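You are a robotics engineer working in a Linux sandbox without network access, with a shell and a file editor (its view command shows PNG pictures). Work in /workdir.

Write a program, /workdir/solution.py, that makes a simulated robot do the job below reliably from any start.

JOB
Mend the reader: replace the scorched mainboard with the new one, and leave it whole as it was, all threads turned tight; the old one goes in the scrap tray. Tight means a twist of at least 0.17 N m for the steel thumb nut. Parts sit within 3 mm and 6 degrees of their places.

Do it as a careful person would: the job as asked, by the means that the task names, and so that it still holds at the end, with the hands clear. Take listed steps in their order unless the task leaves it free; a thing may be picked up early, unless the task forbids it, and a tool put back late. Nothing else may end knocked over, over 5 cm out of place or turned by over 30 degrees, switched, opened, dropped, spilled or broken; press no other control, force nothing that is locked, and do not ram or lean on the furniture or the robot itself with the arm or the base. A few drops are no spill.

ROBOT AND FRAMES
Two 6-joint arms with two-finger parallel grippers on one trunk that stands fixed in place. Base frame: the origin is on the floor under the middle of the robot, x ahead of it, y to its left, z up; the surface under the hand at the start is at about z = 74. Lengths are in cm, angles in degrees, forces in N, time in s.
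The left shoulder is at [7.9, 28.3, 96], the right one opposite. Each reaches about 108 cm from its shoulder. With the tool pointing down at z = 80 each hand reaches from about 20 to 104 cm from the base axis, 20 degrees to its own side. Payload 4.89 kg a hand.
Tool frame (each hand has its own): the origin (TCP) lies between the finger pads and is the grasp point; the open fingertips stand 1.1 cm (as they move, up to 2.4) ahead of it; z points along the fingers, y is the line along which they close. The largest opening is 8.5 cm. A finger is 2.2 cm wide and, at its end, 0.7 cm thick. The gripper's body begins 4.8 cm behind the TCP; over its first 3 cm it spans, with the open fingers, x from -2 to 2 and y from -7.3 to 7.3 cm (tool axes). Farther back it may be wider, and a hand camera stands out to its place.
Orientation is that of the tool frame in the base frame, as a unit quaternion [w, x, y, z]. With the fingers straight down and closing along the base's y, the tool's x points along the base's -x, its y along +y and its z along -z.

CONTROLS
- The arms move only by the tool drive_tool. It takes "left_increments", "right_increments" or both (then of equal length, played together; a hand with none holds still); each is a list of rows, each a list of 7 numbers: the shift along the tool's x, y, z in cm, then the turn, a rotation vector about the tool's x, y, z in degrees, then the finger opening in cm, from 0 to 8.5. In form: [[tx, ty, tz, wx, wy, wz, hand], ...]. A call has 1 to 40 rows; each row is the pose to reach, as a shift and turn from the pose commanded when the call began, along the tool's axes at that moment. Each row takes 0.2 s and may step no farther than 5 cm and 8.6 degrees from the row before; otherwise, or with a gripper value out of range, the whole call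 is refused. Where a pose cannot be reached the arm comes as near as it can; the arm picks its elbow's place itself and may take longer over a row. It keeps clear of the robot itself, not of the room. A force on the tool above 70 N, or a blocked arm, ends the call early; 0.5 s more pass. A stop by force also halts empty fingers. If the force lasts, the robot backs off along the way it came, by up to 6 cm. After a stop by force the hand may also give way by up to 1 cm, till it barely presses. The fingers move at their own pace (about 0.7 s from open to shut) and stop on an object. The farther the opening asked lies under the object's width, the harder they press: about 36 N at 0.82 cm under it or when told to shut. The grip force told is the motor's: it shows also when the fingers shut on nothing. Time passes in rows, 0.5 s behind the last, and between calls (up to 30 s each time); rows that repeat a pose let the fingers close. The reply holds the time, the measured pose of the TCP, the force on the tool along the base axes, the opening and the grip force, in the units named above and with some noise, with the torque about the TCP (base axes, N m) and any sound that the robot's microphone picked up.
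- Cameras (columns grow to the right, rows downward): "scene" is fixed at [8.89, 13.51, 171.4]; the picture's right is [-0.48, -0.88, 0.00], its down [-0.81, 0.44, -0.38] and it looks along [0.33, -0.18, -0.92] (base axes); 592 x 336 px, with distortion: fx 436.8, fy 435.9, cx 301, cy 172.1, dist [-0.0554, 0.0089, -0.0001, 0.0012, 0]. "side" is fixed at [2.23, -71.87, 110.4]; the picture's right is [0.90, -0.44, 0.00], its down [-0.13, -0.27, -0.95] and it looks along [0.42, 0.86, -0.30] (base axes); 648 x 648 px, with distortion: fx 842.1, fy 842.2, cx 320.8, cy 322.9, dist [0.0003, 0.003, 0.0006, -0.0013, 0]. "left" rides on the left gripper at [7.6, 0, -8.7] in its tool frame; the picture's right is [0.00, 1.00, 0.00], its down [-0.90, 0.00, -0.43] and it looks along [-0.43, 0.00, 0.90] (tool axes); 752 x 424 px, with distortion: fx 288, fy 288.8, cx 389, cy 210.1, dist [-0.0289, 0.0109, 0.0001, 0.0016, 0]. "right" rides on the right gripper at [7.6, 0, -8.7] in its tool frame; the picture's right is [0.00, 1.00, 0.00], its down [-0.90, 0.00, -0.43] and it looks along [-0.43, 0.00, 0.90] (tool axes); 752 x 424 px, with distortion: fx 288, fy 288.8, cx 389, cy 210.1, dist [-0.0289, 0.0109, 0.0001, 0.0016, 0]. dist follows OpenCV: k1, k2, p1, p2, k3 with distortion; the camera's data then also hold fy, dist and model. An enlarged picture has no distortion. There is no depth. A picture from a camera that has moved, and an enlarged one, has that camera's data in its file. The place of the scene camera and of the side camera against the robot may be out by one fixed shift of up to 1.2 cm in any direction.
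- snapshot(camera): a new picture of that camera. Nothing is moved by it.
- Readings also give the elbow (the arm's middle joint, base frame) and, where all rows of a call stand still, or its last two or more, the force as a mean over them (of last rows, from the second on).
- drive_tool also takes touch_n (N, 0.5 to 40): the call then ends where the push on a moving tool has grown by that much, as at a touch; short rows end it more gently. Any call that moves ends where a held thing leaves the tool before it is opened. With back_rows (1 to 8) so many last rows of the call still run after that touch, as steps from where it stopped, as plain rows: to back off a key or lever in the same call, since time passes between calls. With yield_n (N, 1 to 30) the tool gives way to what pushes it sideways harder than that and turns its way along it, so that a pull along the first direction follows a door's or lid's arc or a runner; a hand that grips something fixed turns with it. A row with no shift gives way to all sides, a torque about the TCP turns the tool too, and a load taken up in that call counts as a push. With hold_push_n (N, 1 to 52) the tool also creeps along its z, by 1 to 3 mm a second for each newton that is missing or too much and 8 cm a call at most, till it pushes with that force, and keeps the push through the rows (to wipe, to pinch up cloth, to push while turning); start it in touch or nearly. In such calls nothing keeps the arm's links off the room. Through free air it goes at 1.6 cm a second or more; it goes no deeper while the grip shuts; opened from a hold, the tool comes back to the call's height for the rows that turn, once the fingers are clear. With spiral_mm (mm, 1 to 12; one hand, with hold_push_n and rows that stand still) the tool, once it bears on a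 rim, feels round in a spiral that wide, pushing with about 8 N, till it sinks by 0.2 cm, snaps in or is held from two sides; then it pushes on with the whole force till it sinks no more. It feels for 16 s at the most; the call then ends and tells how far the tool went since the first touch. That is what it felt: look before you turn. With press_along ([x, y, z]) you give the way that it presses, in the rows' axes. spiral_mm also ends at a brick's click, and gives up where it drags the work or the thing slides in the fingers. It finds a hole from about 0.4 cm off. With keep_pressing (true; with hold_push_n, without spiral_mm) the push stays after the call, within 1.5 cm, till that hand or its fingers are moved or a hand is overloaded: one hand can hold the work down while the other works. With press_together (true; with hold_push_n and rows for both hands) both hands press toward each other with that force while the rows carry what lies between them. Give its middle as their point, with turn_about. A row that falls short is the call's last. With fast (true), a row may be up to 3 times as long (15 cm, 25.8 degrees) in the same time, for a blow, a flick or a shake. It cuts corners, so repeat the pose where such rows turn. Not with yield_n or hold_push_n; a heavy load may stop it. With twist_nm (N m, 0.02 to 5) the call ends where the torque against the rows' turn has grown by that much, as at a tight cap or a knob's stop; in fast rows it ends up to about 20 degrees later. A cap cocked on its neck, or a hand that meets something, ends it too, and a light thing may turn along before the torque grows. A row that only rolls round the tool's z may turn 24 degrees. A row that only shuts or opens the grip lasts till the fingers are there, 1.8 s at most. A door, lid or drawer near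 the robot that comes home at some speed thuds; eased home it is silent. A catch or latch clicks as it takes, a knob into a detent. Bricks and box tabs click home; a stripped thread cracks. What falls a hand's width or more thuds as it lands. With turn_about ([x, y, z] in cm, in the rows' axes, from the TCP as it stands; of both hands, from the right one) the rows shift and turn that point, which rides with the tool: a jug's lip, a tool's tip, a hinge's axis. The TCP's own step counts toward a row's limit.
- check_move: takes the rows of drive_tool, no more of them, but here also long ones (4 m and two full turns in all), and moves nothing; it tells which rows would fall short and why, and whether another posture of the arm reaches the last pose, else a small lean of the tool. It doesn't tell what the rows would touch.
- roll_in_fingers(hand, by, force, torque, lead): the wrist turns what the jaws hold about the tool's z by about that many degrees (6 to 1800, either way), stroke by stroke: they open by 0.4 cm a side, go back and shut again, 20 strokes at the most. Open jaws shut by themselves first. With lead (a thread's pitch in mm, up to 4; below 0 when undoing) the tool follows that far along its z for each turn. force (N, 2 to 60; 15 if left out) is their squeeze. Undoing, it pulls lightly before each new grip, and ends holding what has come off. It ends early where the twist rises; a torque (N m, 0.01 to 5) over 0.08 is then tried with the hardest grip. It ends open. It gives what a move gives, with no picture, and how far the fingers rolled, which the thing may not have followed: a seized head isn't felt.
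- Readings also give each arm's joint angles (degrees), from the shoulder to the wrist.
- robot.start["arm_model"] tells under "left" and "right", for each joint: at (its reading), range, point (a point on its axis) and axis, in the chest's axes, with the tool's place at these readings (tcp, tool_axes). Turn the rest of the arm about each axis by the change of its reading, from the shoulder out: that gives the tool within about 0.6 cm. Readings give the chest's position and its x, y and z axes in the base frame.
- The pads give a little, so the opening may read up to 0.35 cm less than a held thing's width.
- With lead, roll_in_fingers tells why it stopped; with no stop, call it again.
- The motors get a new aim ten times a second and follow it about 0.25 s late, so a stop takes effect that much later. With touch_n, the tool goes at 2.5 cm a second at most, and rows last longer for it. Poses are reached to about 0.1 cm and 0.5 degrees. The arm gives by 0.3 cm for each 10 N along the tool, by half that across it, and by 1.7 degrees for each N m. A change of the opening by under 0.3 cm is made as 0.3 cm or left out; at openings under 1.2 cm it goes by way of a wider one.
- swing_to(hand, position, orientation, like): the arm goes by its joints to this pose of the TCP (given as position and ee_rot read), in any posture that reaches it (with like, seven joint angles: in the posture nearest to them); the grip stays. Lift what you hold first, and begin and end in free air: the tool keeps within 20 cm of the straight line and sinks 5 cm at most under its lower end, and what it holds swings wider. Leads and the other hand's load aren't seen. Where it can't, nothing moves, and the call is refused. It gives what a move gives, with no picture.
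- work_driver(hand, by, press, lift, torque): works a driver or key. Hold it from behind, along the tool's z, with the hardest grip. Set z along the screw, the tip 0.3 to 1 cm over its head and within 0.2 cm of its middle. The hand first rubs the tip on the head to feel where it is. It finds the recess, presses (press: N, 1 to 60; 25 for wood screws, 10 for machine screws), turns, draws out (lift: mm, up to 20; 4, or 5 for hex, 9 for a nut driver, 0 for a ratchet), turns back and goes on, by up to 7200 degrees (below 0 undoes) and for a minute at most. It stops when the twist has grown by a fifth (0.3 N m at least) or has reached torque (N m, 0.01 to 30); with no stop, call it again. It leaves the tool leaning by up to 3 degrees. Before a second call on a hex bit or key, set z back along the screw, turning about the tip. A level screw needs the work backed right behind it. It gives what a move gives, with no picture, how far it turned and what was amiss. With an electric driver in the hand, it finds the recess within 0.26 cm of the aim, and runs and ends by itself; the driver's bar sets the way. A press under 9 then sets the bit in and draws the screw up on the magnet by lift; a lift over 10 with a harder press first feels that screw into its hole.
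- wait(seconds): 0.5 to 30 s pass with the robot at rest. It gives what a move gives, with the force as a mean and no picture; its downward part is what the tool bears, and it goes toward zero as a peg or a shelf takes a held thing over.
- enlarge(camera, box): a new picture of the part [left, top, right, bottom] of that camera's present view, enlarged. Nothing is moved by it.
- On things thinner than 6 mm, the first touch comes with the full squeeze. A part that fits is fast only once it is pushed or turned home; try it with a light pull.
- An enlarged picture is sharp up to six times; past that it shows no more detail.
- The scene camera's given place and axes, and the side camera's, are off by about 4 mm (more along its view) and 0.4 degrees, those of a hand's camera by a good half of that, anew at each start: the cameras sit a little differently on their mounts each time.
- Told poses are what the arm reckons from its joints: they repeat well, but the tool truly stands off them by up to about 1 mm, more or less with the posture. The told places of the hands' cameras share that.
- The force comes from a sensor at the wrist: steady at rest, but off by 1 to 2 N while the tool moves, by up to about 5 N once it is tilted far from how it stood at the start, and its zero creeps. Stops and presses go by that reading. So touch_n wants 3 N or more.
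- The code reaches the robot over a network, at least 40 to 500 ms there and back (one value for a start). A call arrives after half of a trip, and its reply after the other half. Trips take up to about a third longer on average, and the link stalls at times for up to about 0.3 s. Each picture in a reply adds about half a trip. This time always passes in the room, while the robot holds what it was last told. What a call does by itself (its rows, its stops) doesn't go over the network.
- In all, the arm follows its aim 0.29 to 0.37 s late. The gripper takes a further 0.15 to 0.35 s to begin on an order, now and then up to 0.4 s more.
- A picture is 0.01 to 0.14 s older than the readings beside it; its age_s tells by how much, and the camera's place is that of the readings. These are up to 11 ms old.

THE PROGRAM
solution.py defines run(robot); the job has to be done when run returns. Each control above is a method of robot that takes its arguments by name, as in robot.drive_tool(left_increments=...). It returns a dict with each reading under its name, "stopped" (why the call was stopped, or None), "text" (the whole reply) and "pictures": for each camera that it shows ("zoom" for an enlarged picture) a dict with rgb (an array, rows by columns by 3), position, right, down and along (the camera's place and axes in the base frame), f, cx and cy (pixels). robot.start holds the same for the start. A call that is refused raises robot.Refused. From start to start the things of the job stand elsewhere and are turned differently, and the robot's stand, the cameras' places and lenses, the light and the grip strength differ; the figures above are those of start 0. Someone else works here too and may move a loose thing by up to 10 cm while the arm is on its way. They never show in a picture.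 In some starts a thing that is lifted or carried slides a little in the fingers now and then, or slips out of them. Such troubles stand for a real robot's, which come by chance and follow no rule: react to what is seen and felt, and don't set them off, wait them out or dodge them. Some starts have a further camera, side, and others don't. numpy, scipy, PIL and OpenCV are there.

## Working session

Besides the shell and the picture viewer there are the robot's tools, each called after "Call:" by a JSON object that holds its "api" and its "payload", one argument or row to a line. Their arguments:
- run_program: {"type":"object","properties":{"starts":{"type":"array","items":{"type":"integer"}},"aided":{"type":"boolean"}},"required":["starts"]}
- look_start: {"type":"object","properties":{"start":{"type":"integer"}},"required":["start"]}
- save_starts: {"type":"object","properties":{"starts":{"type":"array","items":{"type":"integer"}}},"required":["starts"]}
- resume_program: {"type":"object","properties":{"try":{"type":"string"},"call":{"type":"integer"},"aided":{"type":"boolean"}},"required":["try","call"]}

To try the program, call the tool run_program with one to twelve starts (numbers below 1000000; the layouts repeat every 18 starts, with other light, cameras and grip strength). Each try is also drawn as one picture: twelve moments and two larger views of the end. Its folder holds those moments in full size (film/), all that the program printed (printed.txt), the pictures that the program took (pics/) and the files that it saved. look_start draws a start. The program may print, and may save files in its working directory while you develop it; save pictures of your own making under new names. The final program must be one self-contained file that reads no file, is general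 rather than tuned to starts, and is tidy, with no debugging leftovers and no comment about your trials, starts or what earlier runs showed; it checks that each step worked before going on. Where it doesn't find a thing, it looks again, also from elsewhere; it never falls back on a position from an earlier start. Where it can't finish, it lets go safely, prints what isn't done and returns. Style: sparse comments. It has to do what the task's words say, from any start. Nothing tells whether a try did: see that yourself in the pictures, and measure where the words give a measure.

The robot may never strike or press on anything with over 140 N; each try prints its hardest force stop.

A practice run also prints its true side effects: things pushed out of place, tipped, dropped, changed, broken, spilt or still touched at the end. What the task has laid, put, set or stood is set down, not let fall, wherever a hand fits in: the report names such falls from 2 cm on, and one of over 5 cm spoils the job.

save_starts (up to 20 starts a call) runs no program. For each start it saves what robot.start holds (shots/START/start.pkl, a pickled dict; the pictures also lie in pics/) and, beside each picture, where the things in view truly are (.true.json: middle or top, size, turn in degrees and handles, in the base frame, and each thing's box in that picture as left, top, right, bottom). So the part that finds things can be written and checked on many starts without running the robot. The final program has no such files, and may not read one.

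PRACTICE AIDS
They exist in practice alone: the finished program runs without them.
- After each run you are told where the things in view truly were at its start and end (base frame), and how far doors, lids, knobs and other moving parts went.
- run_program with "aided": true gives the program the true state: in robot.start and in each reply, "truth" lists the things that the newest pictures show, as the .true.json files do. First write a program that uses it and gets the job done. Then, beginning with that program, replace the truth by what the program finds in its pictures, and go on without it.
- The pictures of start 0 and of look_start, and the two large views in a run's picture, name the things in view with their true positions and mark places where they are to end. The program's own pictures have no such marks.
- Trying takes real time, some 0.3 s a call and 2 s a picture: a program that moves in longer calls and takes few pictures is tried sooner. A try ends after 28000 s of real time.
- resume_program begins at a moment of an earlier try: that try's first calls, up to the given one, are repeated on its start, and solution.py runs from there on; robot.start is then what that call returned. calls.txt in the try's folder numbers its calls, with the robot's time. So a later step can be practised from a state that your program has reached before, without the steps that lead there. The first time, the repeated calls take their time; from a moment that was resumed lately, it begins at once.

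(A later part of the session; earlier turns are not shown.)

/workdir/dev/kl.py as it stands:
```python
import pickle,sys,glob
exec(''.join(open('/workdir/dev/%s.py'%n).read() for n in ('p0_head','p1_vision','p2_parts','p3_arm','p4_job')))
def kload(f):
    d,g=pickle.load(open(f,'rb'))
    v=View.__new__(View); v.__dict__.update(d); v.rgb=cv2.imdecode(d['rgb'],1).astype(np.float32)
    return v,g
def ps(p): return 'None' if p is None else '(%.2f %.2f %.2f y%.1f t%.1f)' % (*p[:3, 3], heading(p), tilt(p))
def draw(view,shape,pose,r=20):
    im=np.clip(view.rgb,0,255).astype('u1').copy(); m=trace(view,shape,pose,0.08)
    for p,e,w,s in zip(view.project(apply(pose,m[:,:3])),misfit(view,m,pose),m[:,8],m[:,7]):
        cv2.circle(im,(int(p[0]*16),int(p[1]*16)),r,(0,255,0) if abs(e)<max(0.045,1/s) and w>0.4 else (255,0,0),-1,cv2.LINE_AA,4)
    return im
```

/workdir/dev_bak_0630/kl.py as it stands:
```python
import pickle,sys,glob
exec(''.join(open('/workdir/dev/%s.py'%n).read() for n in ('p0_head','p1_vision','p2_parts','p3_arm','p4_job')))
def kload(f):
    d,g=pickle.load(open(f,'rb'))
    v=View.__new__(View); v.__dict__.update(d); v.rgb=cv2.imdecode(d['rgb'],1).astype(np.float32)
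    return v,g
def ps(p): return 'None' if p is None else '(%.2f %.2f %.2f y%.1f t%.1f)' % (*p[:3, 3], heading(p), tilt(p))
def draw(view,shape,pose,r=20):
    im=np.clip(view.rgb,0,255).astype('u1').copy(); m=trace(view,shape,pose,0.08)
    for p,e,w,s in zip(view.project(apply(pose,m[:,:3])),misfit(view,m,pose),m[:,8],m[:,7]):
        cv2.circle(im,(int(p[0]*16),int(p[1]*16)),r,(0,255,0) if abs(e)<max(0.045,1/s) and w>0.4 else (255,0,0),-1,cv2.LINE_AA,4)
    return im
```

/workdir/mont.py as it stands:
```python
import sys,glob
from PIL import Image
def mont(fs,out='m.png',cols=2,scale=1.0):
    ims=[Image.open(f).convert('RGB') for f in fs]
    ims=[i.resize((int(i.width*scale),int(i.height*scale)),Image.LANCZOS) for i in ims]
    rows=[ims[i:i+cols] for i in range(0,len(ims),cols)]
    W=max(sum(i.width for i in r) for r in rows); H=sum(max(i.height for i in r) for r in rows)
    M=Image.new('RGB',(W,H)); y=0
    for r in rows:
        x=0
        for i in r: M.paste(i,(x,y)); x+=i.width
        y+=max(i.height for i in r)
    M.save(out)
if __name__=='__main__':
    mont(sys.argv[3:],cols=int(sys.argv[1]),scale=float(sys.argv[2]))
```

View /workdir/m.png

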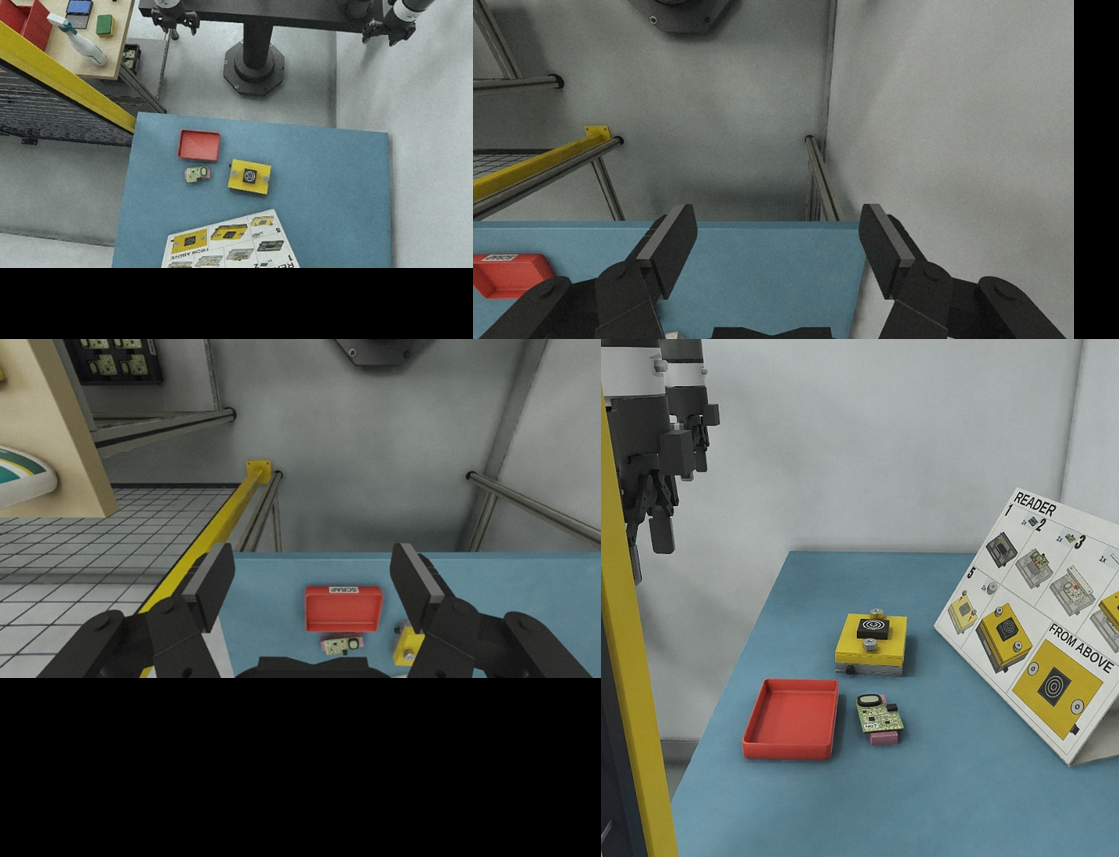

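```bash
cd /workdir/runs; head -30 020_start63/printed.txt | cut -c1-150; grep -v "refine" 020_start63/log.txt | sed -n '/===== 9/,$p' | cut -c1-190 | head -90
```

```text
step 0 find the parts call 0 clock 0.0
step 1 take off the first thumb nut call 6 clock 16.5
step 2 take off the second thumb nut call 50 clock 139.4
step 3 take off the cover call 87 clock 244.3
step 4 take off the clamp bar call 105 clock 280.5
step 5 put the scorched board in the scrap tray call 125 clock 316.5
step 6 fit the new board call 158 clock 386.6
step 7 fit the clamp bar call 180 clock 437.7
step 8 fit the cover call 208 clock 496.7
step 9 screw the first thumb nut tight call 230 clock 543.9
Trying again: the first thumb nut is no longer where it was.
Trying again: the fingers met something on the way to the first thumb nut.
Trying again: the fingers did not get hold of the first thumb nut.
Trying again: the fingers did not get hold of the first thumb nut.
Trying again: the fingers did not get hold of the first thumb nut.
Trying again: the fingers did not get hold of the first thumb nut.
Trying again: the fingers did not get hold of the first thumb nut.
Trying again: the fingers did not get hold of the first thumb nut.
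Trying again: the fingers did not get hold of the first thumb nut.
Trying again: the fingers did not get hold of the first thumb nut.
Trying again: the fingers did not get hold of the first thumb nut.
Trying again: the fingers did not get hold of the first thumb nut.
Trying again: the fingers did not get hold of the first thumb nut.
Trying again: the fingers did not get hold of the first thumb nut.
Trying again: the fingers did not get hold of the first thumb nut.
Trying again: the fingers did not get hold of the first thumb nut.
Trying again: the fingers did not get hold of the first thumb nut.
Trying again: the fingers did not get hold of the first thumb nut.
Trying again: the fingers did not get hold of the first thumb nut.
Trying again: the fingers did not get hold of the first thumb nut.
[ 230  543.9] ===== 9 screw the first thumb nut tight
[ 230  543.9] fasten first thumb nut
[ 230  543.9] fit first thumb nut
[ 230  543.9] choose first thumb nut  
[ 230  543.9]    -> left  [69.   -3.   76.92] w14 t0 width 2.38 cost 0.0 crowd 0.0 sink 0.00 stretch 66.5 room 6.3
[ 230  543.9] find left first thumb nut 
[ 231  546.6]     l 9  [73.27 -3.87 83.42] w13 t0.3 gap 3.46 0.0 F [-0.3, -0.2, 0.6] T [0.02, -0.01, 0.02]  
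[ 231  546.6] measure left first thumb nut  
[ 232  546.6]    -> first thumb nut (69.06 -3.07 74.00 y-12.0 t0.0) from (69.00 -3.00 74.00 y-12.0 t0.0) 
[ 232  546.6] pick left first thumb nut 
[ 232  546.6] pick left first thumb nut 
[ 232  546.6] reach_round left first thumb nut 
[ 232  546.6] choose first thumb nut  
[ 232  546.6]    -> left  [69.06 -3.07 76.92] w14 t0 width 2.38 cost 0.0 crowd 0.0 sink 0.00 stretch 66.5 room 6.2
[ 233  548.7]     l 4  [69.02 -3.07 82.79] w14 t0.3 gap 3.46 0.1 F [-0.2, -0.6, -0.2] T [0.08, -0.02, 0.02]  
[ 234  551.7]     l 11 {'touch_n': 5} [69.06 -3.04 78.7 ] w13 t0.3 gap 3.46 0.1 F [-0.1, -0.6, 0.7] T [0.07, -0.01, 0.03]  
[ 234  551.7] measure left first thumb nut 
[ 235  551.7]    -> first thumb nut None from (69.06 -3.07 74.00 y-12.0 t0.0) 
[ 235  551.7] TROUBLE in reach_round the first thumb nut is no longer where it was
[ 235  551.7] TROUBLE in pick the first thumb nut is no longer where it was
[ 235  551.7] TROUBLE in pick the first thumb nut is no longer where it was
[ 235  551.7] withdraw
[ 236  553.7]     l 4  [69.06 -3.04 82.74] w13 t0.3 gap 3.46 0.0 F [0.2, -0.2, 0.2] T [0.01, 0.03, -0.01]  
[ 237  554.8]     r 1  [ 41.94 -26.99 101.96] w-3 t0.2 gap 6.78 0.1 F [0.5, 0.0, -0.1] T [0.01, 0.07, 0.02]  
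[ 237  554.8] choose first thumb nut  
[ 237  554.8]    -> left  [69.06 -3.07 76.92] w14 t0 width 2.38 cost 0.0 crowd 0.0 sink 0.00 stretch 66.5 room 6.2
[ 237  554.8] find left first thumb nut 
[ 238  556.5]     l 4  [73.21 -3.95 83.5 ] w13 t0.3 gap 3.46 0.1 F [-0.1, -0.2, 0.6] T [-0.01, -0.01, 0.0]  
[ 238  556.5] measure left first thumb nut  
[ 239  556.5]    -> first thumb nut None from (69.06 -3.07 74.00 y-12.0 t0.0) 
[ 240  556.5]       search 14 74.0 (77.14 1.89 74.00 y0.0 t0.0) 0.34 (78.34 -3.51 74.00 y0.0 t0.0) 0.32 (79.78 -6.03 74.00 y0.0 t0.0) 0.31
[ 240  556.5]       search 14 76.0 (76.66 1.89 76.00 y0.0 t0.0) 0.78 (79.66 -6.03 76.00 y0.0 t0.0) 0.75 (77.86 -3.63 76.00 y0.0 t0.0) 0.75
[ 240  556.5]       search 14 78.0 (80.74 -5.79 78.00 y0.0 t0.0) 0.73 (75.22 1.41 78.00 y0.0 t0.0) 0.71 (76.90 -5.31 78.00 y0.0 t0.0) 0.69
[ 241  559.9]     l 8  [79.5   0.51 88.13] w8 t0.2 gap 3.46 0.0 F [-0.2, -0.7, 0.6] T [0.08, -0.03, 0.01]  
[ 241  559.9] measure left first thumb nut  
[ 242  559.9]    -> first thumb nut (78.94 2.97 75.20 y-168.0 t90.0) from (75.22 1.41 78.00 y-12.0 t0.0) anyhow
[ 242  559.9] pick left first thumb nut 
[ 242  559.9] pick left first thumb nut 
[ 242  559.9] reach_round left first thumb nut 
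[ 242  559.9] choose first thumb nut  
[ 242  559.9]    -> left MAKESHIFT [77.18  2.6  77.17] w35 t22 width 2.38 cost -0.4 crowd 0.0 sink 0.00 stretch 64.0 room -0.3
[ 243  563.5]     l 11  [77.25  2.54 88.35] w35 t22.2 gap 3.46 0.2 F [1.2, -1.4, 0.2] T [0.21, 0.18, 0.12]  
[ 244  567.6]     l 16 {'touch_n': 5} [77.15  2.65 81.67] w35 t21.8 gap 3.46 0.1 F [1.3, -1.2, 0.2] T [0.16, 0.18, 0.11]  
[ 245  568.8]     l 2  [77.2   2.56 81.66] w35 t21.8 gap 3.46 0.0 F [1.0, -1.2, 0.1] T [0.16, 0.15, 0.11]  
[ 246  573.1]     l 19 {'touch_n': 5} [77.17  2.53 78.05] w35 t21.8 gap 3.46 0.1 F [1.1, -1.7, 0.1] T [0.22, 0.15, 0.13] stopped in row 18 (left hand): the force on the tool changed by as mu
[ 246  573.1] TROUBLE in reach_round the fingers met something on the way to the first thumb nut
[ 246  573.1] TROUBLE in pick the fingers met something on the way to the first thumb nut
[ 246  573.1] TROUBLE in pick the fingers met something on the way to the first thumb nut
[ 246  573.1] withdraw
[ 247  575.2]     l 6  [77.11  2.6  88.41] w35 t22.2 gap 3.46 0.1 F [1.0, -1.7, -0.1] T [0.22, 0.12, 0.11]  
[ 248  576.2]     r 1  [ 41.93 -26.99 101.95] w-3 t0.2 gap 6.78 0.0 F [0.4, 0.0, -0.1] T [0.01, 0.07, 0.02]  
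[ 248  576.2] choose first thumb nut  
[ 248  576.2]    -> left MAKESHIFT [77.18  2.6  77.17] w35 t22 width 2.38 cost -0.4 crowd 0.0 sink 0.00 stretch 64.0 room -0.3
[ 248  576.2] find left first thumb nut 
[ 249  584.1]     l 35  [72.22  1.52 88.15] w-128 t2.4 gap 3.46 0.1 F [0.0, -0.8, -0.2] T [0.11, 0.01, 0.0]  
[ 250  587.1]     l 11  [73.22  1.82 88.12] w-147 t0.1 gap 3.46 0.1 F [-0.1, -0.9, 0.2] T [0.11, -0.02, 0.01]  
[ 250  587.1] measure left first thumb nut  
[ 251  587.1]    -> first thumb nut None from (77.96 2.76 74.20 y0.0 t0.0) anyhow
[ 252  587.1]       search 14 74.0 (81.84 -11.12 74.00 y0.0 t0.0) 0.54 (66.48 8.44 74.00 y0.0 t0.0) 0.39 (67.44 12.88 74.00 y0.0 t0.0) 0.35
[ 252  587.1]       search 14 76.0 (81.84 -9.80 76.00 y0.0 t0.0) 0.52 (82.56 -10.88 76.00 y0.0 t0.0) 0.44 (67.92 7.96 76.00 y0.0 t0.0) 0.36
[ 252  587.1]       search 14 78.0 (63.96 -2.48 78.00 y0.0 t0.0) 0.52 (81.72 -8.48 78.00 y0.0 t0.0) 0.49 (82.44 -9.44 78.00 y0.0 t0.0) 0.46
[ 253  595.6]     l 33  [74.13 -7.64 88.09] w21 t0.2 gap 3.46 0.0 F [-0.2, -0.6, 0.2] T [0.08, 0.0, 0.01]  
[ 254  598.8]     l 12  [81.84 -6.95 88.13] w36 t0.3 gap 3.46 0.0 F [0.1, -1.4, 0.4] T [0.18, 0.02, 0.01]  
[ 254  598.8] measure left first thumb nut  
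[ 255  598.8]    -> first thumb nut None from (81.84 -11.12 74.00 y0.0 t0.0) anyhow
[ 256  601.1]     l 5  [82.25 -6.31 88.2 ] w36 t0.2 gap 3.46 0.1 F [0.4, -1.0, 0.2] T [0.13, 0.07, 0.01]  
[ 256  601.1] measure left first thumb nut  
[ 257  601.1]    -> first thumb nut None from (81.84 -9.80 76.00 y0.0 t0.0) anyhow
[ 258  608.8]     l 29  [74.08  1.02 98.85] w-129 t0.3 gap 3.46 0.1 F [0.0, -0.4, -0.1] T [0.06, 0.0, 0.0]  
[ 259  611.2]     l 8  [ 73.22   1.82 100.12] w-147 t0.3 gap 3.46 0.1 F [0.0, -0.2, -0.3] T [0.04, 0.0, -0.01]  
[ 260  611.2]       search 26 74.0 (59.34 -3.80 74.00 y0.0 t0.0) 0.99 (57.00 13.48 74.00 y0.0 t0.0) 0.60 (59.88 12.76 74.00 y0.0 t0.0) 0.60
[ 260  611.2]       search 26 76.0 (60.60 -3.44 76.00 y0.0 t0.0) 1.00 (52.86 -0.74 76.00 y0.0 t0.0) 1.00 (58.44 12.94 76.00 y0.0 t0.0) 0.60
[ 260  611.2]       search 26 78.0 (61.86 -2.90 78.00 y0.0 t0.0) 1.00 (54.66 -0.56 78.00 y0.0 t0.0) 0.99 (73.56 28.60 78.00 y0.0 t0.0) 0.61
[ 261  618.6]     l 29  [66.84 -1.58 89.33] w19 t0.4 gap 3.46 0.1 F [0.1, -0.4, 0.3] T [0.05, 0.04, 0.02]  
[ 262  621.1]     l 8  [66.08 -2.07 88.1 ] w38 t0.3 gap 3.46 0.0 F [-0.2, -0.3, 0.4] T [0.04, -0.01, 0.02]  
[ 262  621.1] measure left first thumb nut  
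[ 263  621.1]    -> first thumb nut (60.40 -3.59 74.48 y-168.0 t44.0) from (61.86 -2.90 78.00 y0.0 t0.0) anyhow
[ 263  621.1] pick left first thumb nut 
[ 263  621.1] pick left first thumb nut 
[ 263  621.1] reach_round left first thumb nut 
[ 263  621.1] choose first thumb nut  
[ 263  621.1]    -> left MAKESHIFT [58.94 -3.9  77.17] w47 t22 width 2.38 cost -0.4 crowd 0.0 sink 0.00 stretch 54.0 room 16.8
[ 264  624.3]     l 9  [58.94 -3.81 88.33] w47 t22.2 gap 3.46 0.1 F [0.9, -1.0, -0.3] T [0.16, 0.12, 0.1]  
[ 265  628.7]     l 18 {'touch_n': 5} [58.93 -3.88 81.16] w47 t22.1 gap 3.46 0.0 F [0.9, -1.0, 0.2] T [0.14, 0.14, 0.12]  
[ 266  630.0]     l 2  [59.02 -3.93 81.04] w48 t21.8 gap 3.46 0.0 F [0.8, -0.8, 0.2] T [0.12, 0.14, 0.1]  
[ 267  631.2]     l 2  [58.85 -3.92 81.15] w48 t21.8 gap 3.46 0.1 F [0.9, -0.9, 0.1] T [0.14, 0.15, 0.1]  
[ 268  635.5]     l 17 {'touch_n': 5} [58.97 -3.86 77.16] w47 t22.2 gap 3.46 0.1 F [0.7, -1.2, 0.5] T [0.16, 0.13, 0.12]  
[ 269  637.6]     l 1  [58.96 -3.85 77.16] w47 t22.2 gap 2.37 27.4 F [0.8, -1.2, 0.4] T [0.16, 0.17, 0.11]  
[ 270  642.0]     l 18 {'touch_n': 7} [58.93 -3.84 83.88] w47 t22.2 gap 2.37 27.5 F [0.9, -0.7, -0.5] T [0.1, 0.12, 0.07]  
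[ 270  642.0] withdraw
```

```bash
cd /workdir/runs; grep -v "refine" 020_start63/log.txt | sed -n '/\[ 270 /,$p' | cut -c1-170 | grep -v "choose\|pick left\|TROUBLE in pick\|withdraw\|  r 1 " | head -70; ls 020_start63/v02[4-9]*
```

```text
[ 270  642.0]     l 18 {'touch_n': 7} [58.93 -3.84 83.88] w47 t22.2 gap 2.37 27.5 F [0.9, -0.7, -0.5] T [0.1, 0.12, 0.07]  
[ 271  643.4]     l 3  [58.93 -3.84 83.9 ] w47 t22.2 gap 2.37 27.4 F [1.0, -0.8, -0.9] T [0.13, 0.12, 0.08]  
[ 272  644.5] lay_aside left
[ 272  644.5] reserve_spot first thumb nut
[ 272  644.5]    -> (55.00 31.00 74.00 y12.0 t0.0)
[ 272  644.5] set_down left 
[ 273  648.8]     l 17  [55.68 31.54 83.33] w32 t21.9 gap 2.37 27.5 F [-0.3, -0.3, 0.0] T [0.04, -0.07, 0.0]  
[ 274  652.0]     l 12 {'touch_n': 5} [55.61 31.62 79.52] w32 t21.9 gap 2.37 27.5 F [-0.4, 0.1, 0.3] T [0.01, -0.07, 0.02]  
[ 275  657.8]     l 40 {'touch_n': 4} [55.6  31.55 76.98] w33 t21.9 gap 2.37 27.2 F [-0.7, 0.2, 0.6] T [-0.01, -0.13, 0.04] stopped in row 25 (left hand): the force on th
[ 276  659.3]     l 1  [55.6  31.55 76.98] w33 t21.9 gap 3.46 0.1 F [-0.9, 0.2, 0.5] T [-0.03, -0.12, 0.04]  
[ 277  661.6]     l 7  [55.53 31.59 88.39] w33 t21.7 gap 3.46 0.0 F [-0.9, -0.1, 0.3] T [0.01, -0.14, 0.01]  
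[ 277  661.6]    -> left  [55.   31.   76.92] w39 t0 width 2.38 cost 0.0 crowd 0.0 sink 0.00 stretch 38.7 room 9.6
[ 277  661.6] find left first thumb nut 
[ 278  663.9]     l 7  [58.62 34.25 88.06] w36 t0.1 gap 3.46 0.1 F [-0.1, -0.9, 0.3] T [0.11, -0.01, 0.01]  
[ 278  663.9] measure left first thumb nut  
[ 279  663.9]    -> first thumb nut None from (55.00 31.00 74.00 y42.0 t0.0) anyhow
[ 280  663.9]       search 14 74.0 (43.16 35.12 74.00 y0.0 t0.0) 0.65 (54.56 30.68 74.00 y0.0 t0.0) 0.47 (43.04 36.32 74.00 y0.0 t0.0) 0.44
[ 280  663.9]       search 14 76.0 (44.00 34.76 76.00 y0.0 t0.0) 0.65 (44.00 35.96 76.00 y0.0 t0.0) 0.45 (42.68 36.20 76.00 y0.0 t0.0) 0.43
[ 280  663.9]       search 14 78.0 (68.00 31.16 78.00 y0.0 t0.0) 0.67 (44.84 34.40 78.00 y0.0 t0.0) 0.65 (68.60 30.08 78.00 y0.0 t0.0) 0.57
[ 281  667.4]     l 9  [71.25 34.06 88.17] w37 t0.1 gap 3.46 0.1 F [-0.1, -0.5, 0.1] T [0.04, 0.0, -0.01]  
[ 281  667.4] measure left first thumb nut  
[ 282  667.4]    -> first thumb nut None from (68.00 31.16 78.00 y42.0 t0.0) anyhow
[ 283  671.2]     l 11  [48.04 37.39 88.06] w30 t0.2 gap 3.46 0.1 F [0.2, -0.6, 0.4] T [0.09, 0.03, 0.0]  
[ 283  671.2] measure left first thumb nut  
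[ 284  671.2]    -> first thumb nut (43.20 33.97 75.20 y-144.0 t90.0) from (44.84 34.40 78.00 y42.0 t0.0) anyhow
[ 284  671.2] reach_round left first thumb nut 
[ 284  671.2]    -> left MAKESHIFT [41.74 32.92 77.17] w38 t22 width 2.38 cost -0.4 crowd 0.0 sink 0.00 stretch 19.4 room 12.1
[ 285  674.6]     l 10  [41.81 32.9  88.32] w38 t22.2 gap 3.46 0.0 F [0.7, -1.2, -0.2] T [0.17, 0.11, 0.1]  
[ 286  678.6]     l 16 {'touch_n': 5} [41.66 32.92 81.68] w38 t21.8 gap 3.46 0.2 F [0.6, -1.3, -0.3] T [0.17, 0.11, 0.09]  
[ 287  679.9]     l 2  [41.86 32.9  81.7 ] w38 t21.7 gap 3.46 0.1 F [0.4, -1.2, 0.0] T [0.17, 0.09, 0.1]  
[ 288  681.3]     l 2  [41.67 32.91 81.59] w37 t22.2 gap 3.46 0.1 F [0.4, -0.9, -0.2] T [0.13, 0.07, 0.09]  
[ 289  685.9]     l 19 {'touch_n': 5} [41.72 32.92 77.24] w38 t22.1 gap 3.46 0.1 F [0.8, -1.4, -0.1] T [0.19, 0.13, 0.13]  
[ 290  687.4]     l 1  [41.71 32.92 77.24] w38 t22.1 gap 1.57 0.1 F [0.5, -1.2, 0.1] T [0.16, 0.1, 0.11]  
[ 291  688.8]     l 1  [41.71 32.92 77.24] w38 t22.1 gap 3.46 0.0 F [0.5, -1.3, -0.1] T [0.19, 0.09, 0.12]  
[ 292  691.0]     l 7  [41.72 32.94 88.36] w38 t22.1 gap 3.46 0.0 F [0.8, -1.1, -1.0] T [0.2, 0.09, 0.09]  
[ 293  692.1]    -> left MAKESHIFT [41.74 32.92 77.17] w38 t22 width 2.38 cost -0.4 crowd 0.0 sink 0.00 stretch 19.4 room 12.1
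[ 293  692.1] find left first thumb nut 
[ 294  694.7]     l 9  [46.28 36.23 88.1 ] w25 t0.3 gap 3.46 0.1 F [0.2, -0.8, -0.3] T [0.11, 0.04, 0.01]  
[ 294  694.7] measure left first thumb nut  
[ 295  694.7]    -> first thumb nut None from (42.39 33.38 74.20 y0.0 t0.0) anyhow
[ 296  694.7]       search 14 74.0 (41.95 23.70 74.00 y0.0 t0.0) 0.66 (54.31 30.42 74.00 y0.0 t0.0) 0.61 (56.35 20.58 74.00 y0.0 t0.0) 0.56
[ 296  694.7]       search 14 76.0 (41.71 24.66 76.00 y0.0 t0.0) 0.66 (55.03 21.54 76.00 y0.0 t0.0) 0.56 (41.35 25.86 76.00 y0.0 t0.0) 0.52
[ 296  694.7]       search 14 78.0 (41.47 25.62 78.00 y0.0 t0.0) 0.65 (28.39 43.86 78.00 y0.0 t0.0) 0.53 (41.11 26.82 78.00 y0.0 t0.0) 0.52
[ 297  698.1]     l 8  [45.08 28.19 88.13] w37 t0.3 gap 3.46 0.0 F [0.3, 0.0, 0.3] T [-0.01, 0.08, 0.01]  
[ 297  698.1] measure left first thumb nut  
[ 298  698.1]    -> first thumb nut None from (41.47 25.62 78.00 y0.0 t0.0) anyhow
[ 299  700.4]     l 5  [45.41 27.37 88.11] w38 t0.3 gap 3.46 0.1 F [-0.3, -0.1, -0.2] T [0.02, -0.03, 0.01]  
[ 299  700.4] measure left first thumb nut  
[ 300  700.4]    -> first thumb nut None from (41.71 24.66 76.00 y0.0 t0.0) anyhow
[ 301  703.7]     l 10  [ 46.25  36.22 100.1 ] w25 t0.5 gap 3.46 0.1 F [0.1, -0.7, -0.4] T [0.09, 0.02, 0.0]  
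[ 302  703.7]       search 26 74.0 (51.85 57.96 74.00 y0.0 t0.0) 0.69 (65.89 57.78 74.00 y0.0 t0.0) 0.65 (42.13 19.62 74.00 y0.0 t0.0) 0.64
[ 302  703.7]       search 26 76.0 (51.13 56.52 76.00 y0.0 t0.0) 0.69 (41.95 20.52 76.00 y0.0 t0.0) 0.64 (64.63 56.34 76.00 y0.0 t0.0) 0.63
[ 302  703.7]       search 26 78.0 (50.23 54.90 78.00 y0.0 t0.0) 0.69 (67.51 31.68 78.00 y0.0 t0.0) 0.66 (41.77 21.42 78.00 y0.0 t0.0) 0.65
[ 303  706.9]     l 9  [45.2  23.98 88.05] w43 t0.2 gap 3.46 0.0 F [-0.1, -0.5, -0.2] T [0.07, 0.0, 0.02]  
[ 303  706.9] measure left first thumb nut  
[ 304  706.9]    -> first thumb nut (42.03 15.45 74.48 y96.0 t44.0) from (41.77 21.42 78.00 y0.0 t0.0) anyhow
[ 304  706.9] reach_round left first thumb nut 
[ 304  706.9]    -> left MAKESHIFT [41.87 16.93 77.17] w-80 t22 width 2.38 cost -0.4 crowd 0.0 sink 0.00 stretch 26.2 room 13.2
[ 305  714.8]     l 32  [41.93 16.98 88.41] w-80 t21.9 gap 3.46 0.1 F [0.7, -0.1, -0.1] T [0.0, 0.09, -0.02]  
[ 306  719.2]     l 18 {'touch_n': 5} [41.85 16.9  81.07] w-79 t22.0 gap 3.46 0.1 F [0.3, -0.4, 0.6] T [0.08, 0.03, 0.01]  
[ 307  720.4]     l 2  [41.9  16.95 81.19] w-79 t22.1 gap 3.46 0.1 F [0.2, -0.6, 0.2] T [0.07, 0.01, 0.02]  
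[ 308  721.7]     l 2  [41.87 16.93 81.08] w-80 t22.0 gap 3.46 0.1 F [0.0, -0.1, 0.5] T [0.04, -0.01, 0.04]  
[ 309  725.9]     l 17 {'touch_n': 5} [41.89 16.9  77.22] w-80 t22.0 gap 3.46 0.0 F [0.5, 0.1, 0.2] T [-0.01, 0.05, -0.01]  
[ 310  727.3]     l 1  [41.88 16.9  77.21] w-79 t22.0 gap 1.57 0.0 F [0.4, 0.0, 0.5] T [0.02, 0.05, 0.01]  
[ 311  728.7]     l 1  [41.88 16.9  77.22] w-79 t22.0 gap 3.46 0.0 F [0.7, 0.0, 0.4] T [0.02, 0.08, -0.01]  
[ 312  731.0]     l 7  [41.88 16.92 88.31] w-80 t22.0 gap 3.46 0.0 F [0.1, -0.1, -0.4] T [-0.02, -0.01, -0.01]  
[ 313  732.0]    -> left MAKESHIFT [41.87 16.93 77.17] w-80 t22 width 2.38 cost -0.4 crowd 0.0 sink 0.00 stretch 26.2 room 13.2
[ 313  732.0] find left first thumb nut 
[ 314  734.6]     l 9  [42.38 11.28 88.15] w-60 t0.3 gap 3.46 0.1 F [-0.3, -0.4, 0.1] T [0.05, -0.02, 0.01]  
[ 314  734.6] measure left first thumb nut  
020_start63/v0242_nutA.jpg
020_start63/v0251_nutA_none.jpg
020_start63/v0255_nutA_none.jpg
020_start63/v0257_nutA_none.jpg
020_start63/v0263_nutA.jpg
020_start63/v0279_nutA_none.jpg
020_start63/v0282_nutA_none.jpg
020_start63/v0284_nutA.jpg
020_start63/v0295_nutA_none.jpg
020_start63/v0298_nutA_none.jpg
```

```bash
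cd /workdir; ls runs/020_start63/pics | awk -F_ '$1>=238 && $1<=262' | grep png; python mont.py 3 0.5 runs/020_start63/pics/240_left.png runs/020_start63/v0242* runs/020_start63/v0263* $(ls runs/020_start63/v02[7-9]* | head -3)
```

```text
243_zoom.png
244_zoom.png
247_zoom.png
250_zoom.png
258_zoom.png
259_zoom.pngTraceback (most recent call last):
  File "/workdir/mont.py", line 15, in <module>
    mont(sys.argv[3:],cols=int(sys.argv[1]),scale=float(sys.argv[2]))
    ~~~~^^^^^^^^^^^^^^^^^^^^^^^^^^^^^^^^^^^^^^^^^^^^^^^^^^^^^^^^^^^^^
  File "/workdir/mont.py", line 4, in mont
    ims=[Image.open(f).convert('RGB') for f in fs]
         ~~~~~~~~~~^^^
    fp = builtins.open(filename, "rb")
FileNotFoundError: [Errno 2] No such file or directory: 'runs/020_start63/pics/240_left.png'
```

View /workdir/m.png

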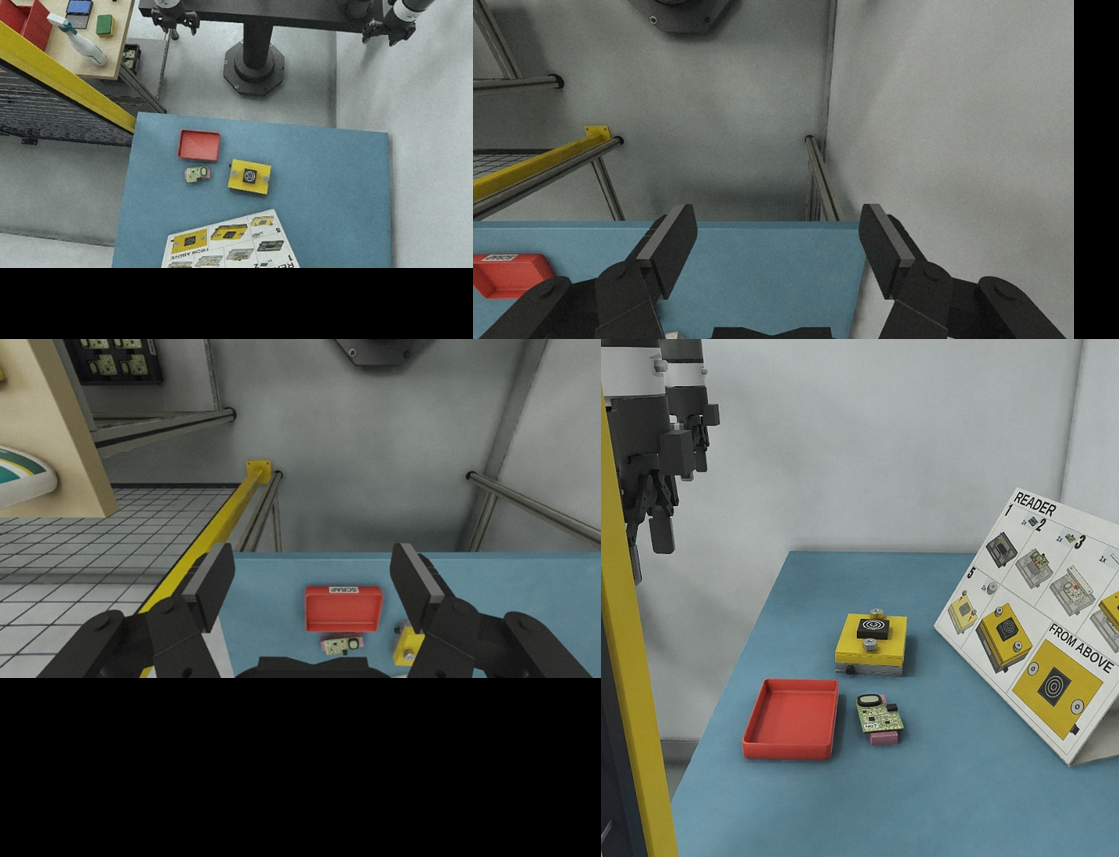

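```bash
cd /workdir; R=runs/020_start63; ls $R/pics | grep png | awk -F_ '$1>=225 && $1<=300' | tr '\n' ' '; python mont.py 3 0.5 $R/v0242* $R/v0263* $R/v0279* $R/v0284* $R/v0304* $(ls $R/pics/*left.png | awk -F/ '{split($4,a,"_"); if (a[1]>=236 && a[1]<=300) print}' | head -4)
```

```text
229_zoom.png 230_zoom.png 243_zoom.png 244_zoom.png 247_zoom.png 250_zoom.png 258_zoom.png 259_zoom.png 268_zoom.png 271_zoom.png 274_zoom.png 278_zoom.png 279_left.png 281_zoom.png 291_zoom.png 292_left.png 296_zoom.png 298_zoom.png 
```

View /workdir/m.png

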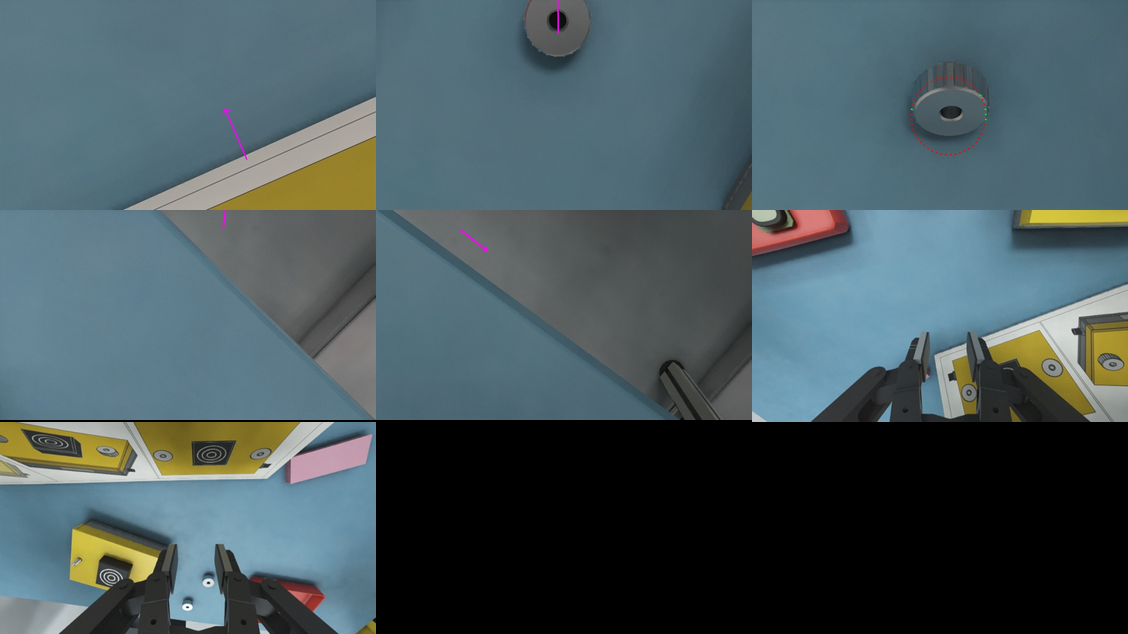

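```bash
cd /workdir; cat dev/exp2.py dev/t10.py | head -90; ls runs/019_start4; ls runs/020_start63/k*nutA* | wc -l; ls runs/018_start56/k*nut* | wc -l
```

```text
def run(robot):
    r=_Robot(robot); job=Job(r); job.prepare(); nut=job.nuts[0]
    nut.spot=job.cover.spot
    job.park(nut); arm=job.arms[0]
    def truth(tag):
        t=r.snapshot(camera='left'); T=t['truth']; T=T['things'] if isinstance(T,dict) else T
        n=min((x for x in T if 'nut' in x['name']),key=lambda x:np.hypot(*(np.array(x['centre'][:2])-nut.pose[:2,3])))
        print(tag,{k:v for k,v in n.items() if k!='box'}); return np.array(n['centre'])
    def pics(tag):
        for yaw in (0,90):
            job.go_and_see(arm,NUT,nut.pose,pointing_down(yaw))
            v=arm.look(apply(nut.pose,NUT.corners*[1.5,1.5,1.6])); _keep('%s%d'%(tag,yaw),v,nut.pose,arm.mount)
            cv2.imwrite('x_%s%d.jpg'%(tag,yaw),np.clip(v.rgb,0,255).astype('u1')[...,::-1])
        c=truth(tag); nut.pose=frame([*c[:2],TABLE]); return c
    yaw=0
    for k in range(2):
        c=pics('s%d'%k); h=0.75 if k==0 else 1.2
        def tool(lean,z):
            rot=pointing_down(yaw,lean); return frame(np.array([*c[:2],TABLE+z])-2.1*rot[:,2],rot=rot)
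        arm.opening=3.6
        a=tool(-25,h+0.1); arm.travel(a); arm.feel(a,0.3,5); arm.set_fingers(1.5)
        b=tool(60,1.5); arm.travel(b); arm.feel(raised(b,-0.5),0.25,4); arm.set_fingers(3.6); arm.travel(arm.pose)
    pics('s2')
    job.fit(nut); truth('fitted')
    goals=lambda:[nut.pose]
    arm=job.look_at(nut,goals); job.reach_round(arm,nut,goals); job.screw_down(arm,nut); job.withdraw(); job.look_at(nut,goals); truth('tight')
    job.stand_clear()
exec(open('kl.py').read())
import time
NUT_MIDDLE = frame(UP * 1.0)
NUT_BODY = ((1.2, 0.5, 1.5), (0.75, 0.0, 0.5))

def nut_sheen(pose, eye, points):
    """For rays to the points, the chance of seeing grey: the steel mirrors the mat where it faces down."""
    start = apply(inverse(pose), eye)
    ray = apply(inverse(pose), points) - start
    ray /= np.linalg.norm(ray, axis=-1, keepdims=True)
    chance, nearest = np.full(points.shape[:-1], 0.08), np.inf
    flat = (ray[..., :2] ** 2).sum(-1) + 1e-9
    closest = -(ray[..., :2] @ start[:2]) / flat
    for radius, low, high in NUT_BODY:
        half = np.sqrt(np.maximum(closest ** 2 - (start[:2] @ start[:2] - radius ** 2) / flat, 0))
        ends = np.sort([(z - start[2]) / (ray[..., 2] + 1e-9) for z in (low, high)], 0)
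        depth = np.maximum(closest - half, ends[0])
        hit = (depth < np.minimum(closest + half, ends[1])) & (depth < nearest)
        normal = np.where((depth > ends[0])[..., None], (start + depth[..., None] * ray) * [1, 1, 0] / radius, UP)
        rise = (ray - 2 * (ray * normal).sum(-1, keepdims=True) * normal) @ pose[2, :3]
        chance = np.where(hit, np.interp(rise, [-0.3, 0.3], [0.25, 0.92]), chance)
        nearest = np.where(hit, depth, nearest)
    return chance

def fallen_nut(view, guess):
    step=0.07
    centre = guess[:3, 3] + UP
    grid = plane_grid(centre[:2], 3.4, step, centre[2])
    local = plane_grid(centre[:2], 24*step, step, centre[2])
    classes = view.classes_at(grid)
    steel = np.minimum(classes['grey'] + classes['dark'], 1)
    res=[]
    for fall, height in ((0, 1.0), (44, 1.2), (90, 1.2), (180,0.5)):
        best=None
        for yaw in range(0, 360 if fall%180 else 1, 12):
            rot = turn(UP * yaw) @ turn([0, fall, 0])
            pose = frame(guess[:3, 3] + UP * height, rot=rot) @ inverse(NUT_MIDDLE)
            chance = nut_sheen(pose, view.eye, local)
            against = np.log((1 - chance) / 0.92)
            score = (cv2.filter2D(steel, -1, np.log(chance / 0.08) - against, borderType=cv2.BORDER_CONSTANT) + against.sum())*step**2
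            at = np.unravel_index(score.argmax(), score.shape)
            if best is None or score[at]>best[0]: best=(score[at], shifted(pose, grid[at]-centre), yaw, chance)
        print('  fall',fall,'yaw',best[2],'%.2f'%best[0],apply(best[1],UP*0.75).round(2)); res.append(best)
    return res, steel

def collar(view, pose):
    angles = np.radians(np.arange(0, 360, 10))
    rim = np.stack([np.cos(angles), np.sin(angles), 0*angles], 1)
    points = apply(pose, rim[:, None] * np.arange(0.55, 0.95, 0.02)[:, None] + UP*1.5)
    px = view.project(points).astype(np.float32)
    light = cv2.remap(cv2.GaussianBlur(view.rgb.mean(-1),(0,0),1.0), px[...,0], px[...,1], cv2.INTER_LINEAR)
    return np.median(abs(light[:,6:]+light[:,:-6]-2*light[:,3:-3]).max(1))/light.mean()
ims=[]
for f in sorted(glob.glob('/workdir/runs/019_start4/k*_s[012]*.pkl')):
    v,g=kload(f); print(f[-16:],ps(g)); t=time.time(); res,steel=fallen_nut(v,g); print('  collar %.3f'%collar(v,res[0][1]),'%.1fs'%(time.time()-t))
    b=max(res,key=lambda r:r[0])
    ims.append(np.vstack([cv2.resize(steel,(196,196)),cv2.resize(np.pad(b[3],24),(196,196))]))
cv2.imwrite('/workdir/m.png',np.hstack(ims)*255)
for f in sorted(glob.glob('/workdir/runs/018*/k*_nut.pkl')):
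    v,g=kload(f); p,s=refine([v],NUT,g,LEVEL,0.3); print('%.0f:%.2f:%.3f'%(p[2,3],s,collar(v,p)),end='  ')
calls.txt
film
film.png
free.png
k0007_cover.pkl
k0016_nut.pkl
k0018_nut.pkl
k0020_nut.pkl
k0048_heldnut.pkl
k0056_s00.pkl
k0058_s090.pkl
k0068_s10.pkl
k0070_s190.pkl
k0080_s20.pkl
k0082_s290.pkl
log.txt
pics
printed.txt
solution.py
v0007_cover.jpg
v0016_nut_none.jpg
v0018_nut.jpg
v0020_nut.jpg
v0048_held.jpg
x_s00.jpg
x_s090.jpg
x_s10.jpg
x_s190.jpg
x_s20.jpg
x_s290.jpg
113
36
```

```bash
cd /workdir; R=runs/019_start4; python mont.py 4 0.4 $R/x_s*.jpg runs/020_start63/v0279* $(ls runs/020_start63/v*nutA* | tail -5); grep -n "fall\|s[012] {" $R/printed.txt | cut -c1-220
```

```text
1:s0 {'name': 'steel thumb nut', 'centre': [56.0, 33.0, 74.7], 'size': [2.4, 2.4, 1.5], 'yaw': 41.0, 'tilt': 0, 'foot_top_z': [74.0, 75.5]}
2:s1 {'name': 'steel thumb nut', 'centre': [55.9, 33.5, 75.2], 'size': [2.4, 2.4, 1.5], 'yaw': 90.0, 'tilt': 90, 'foot_top_z': [73.7, 76.6]}
```

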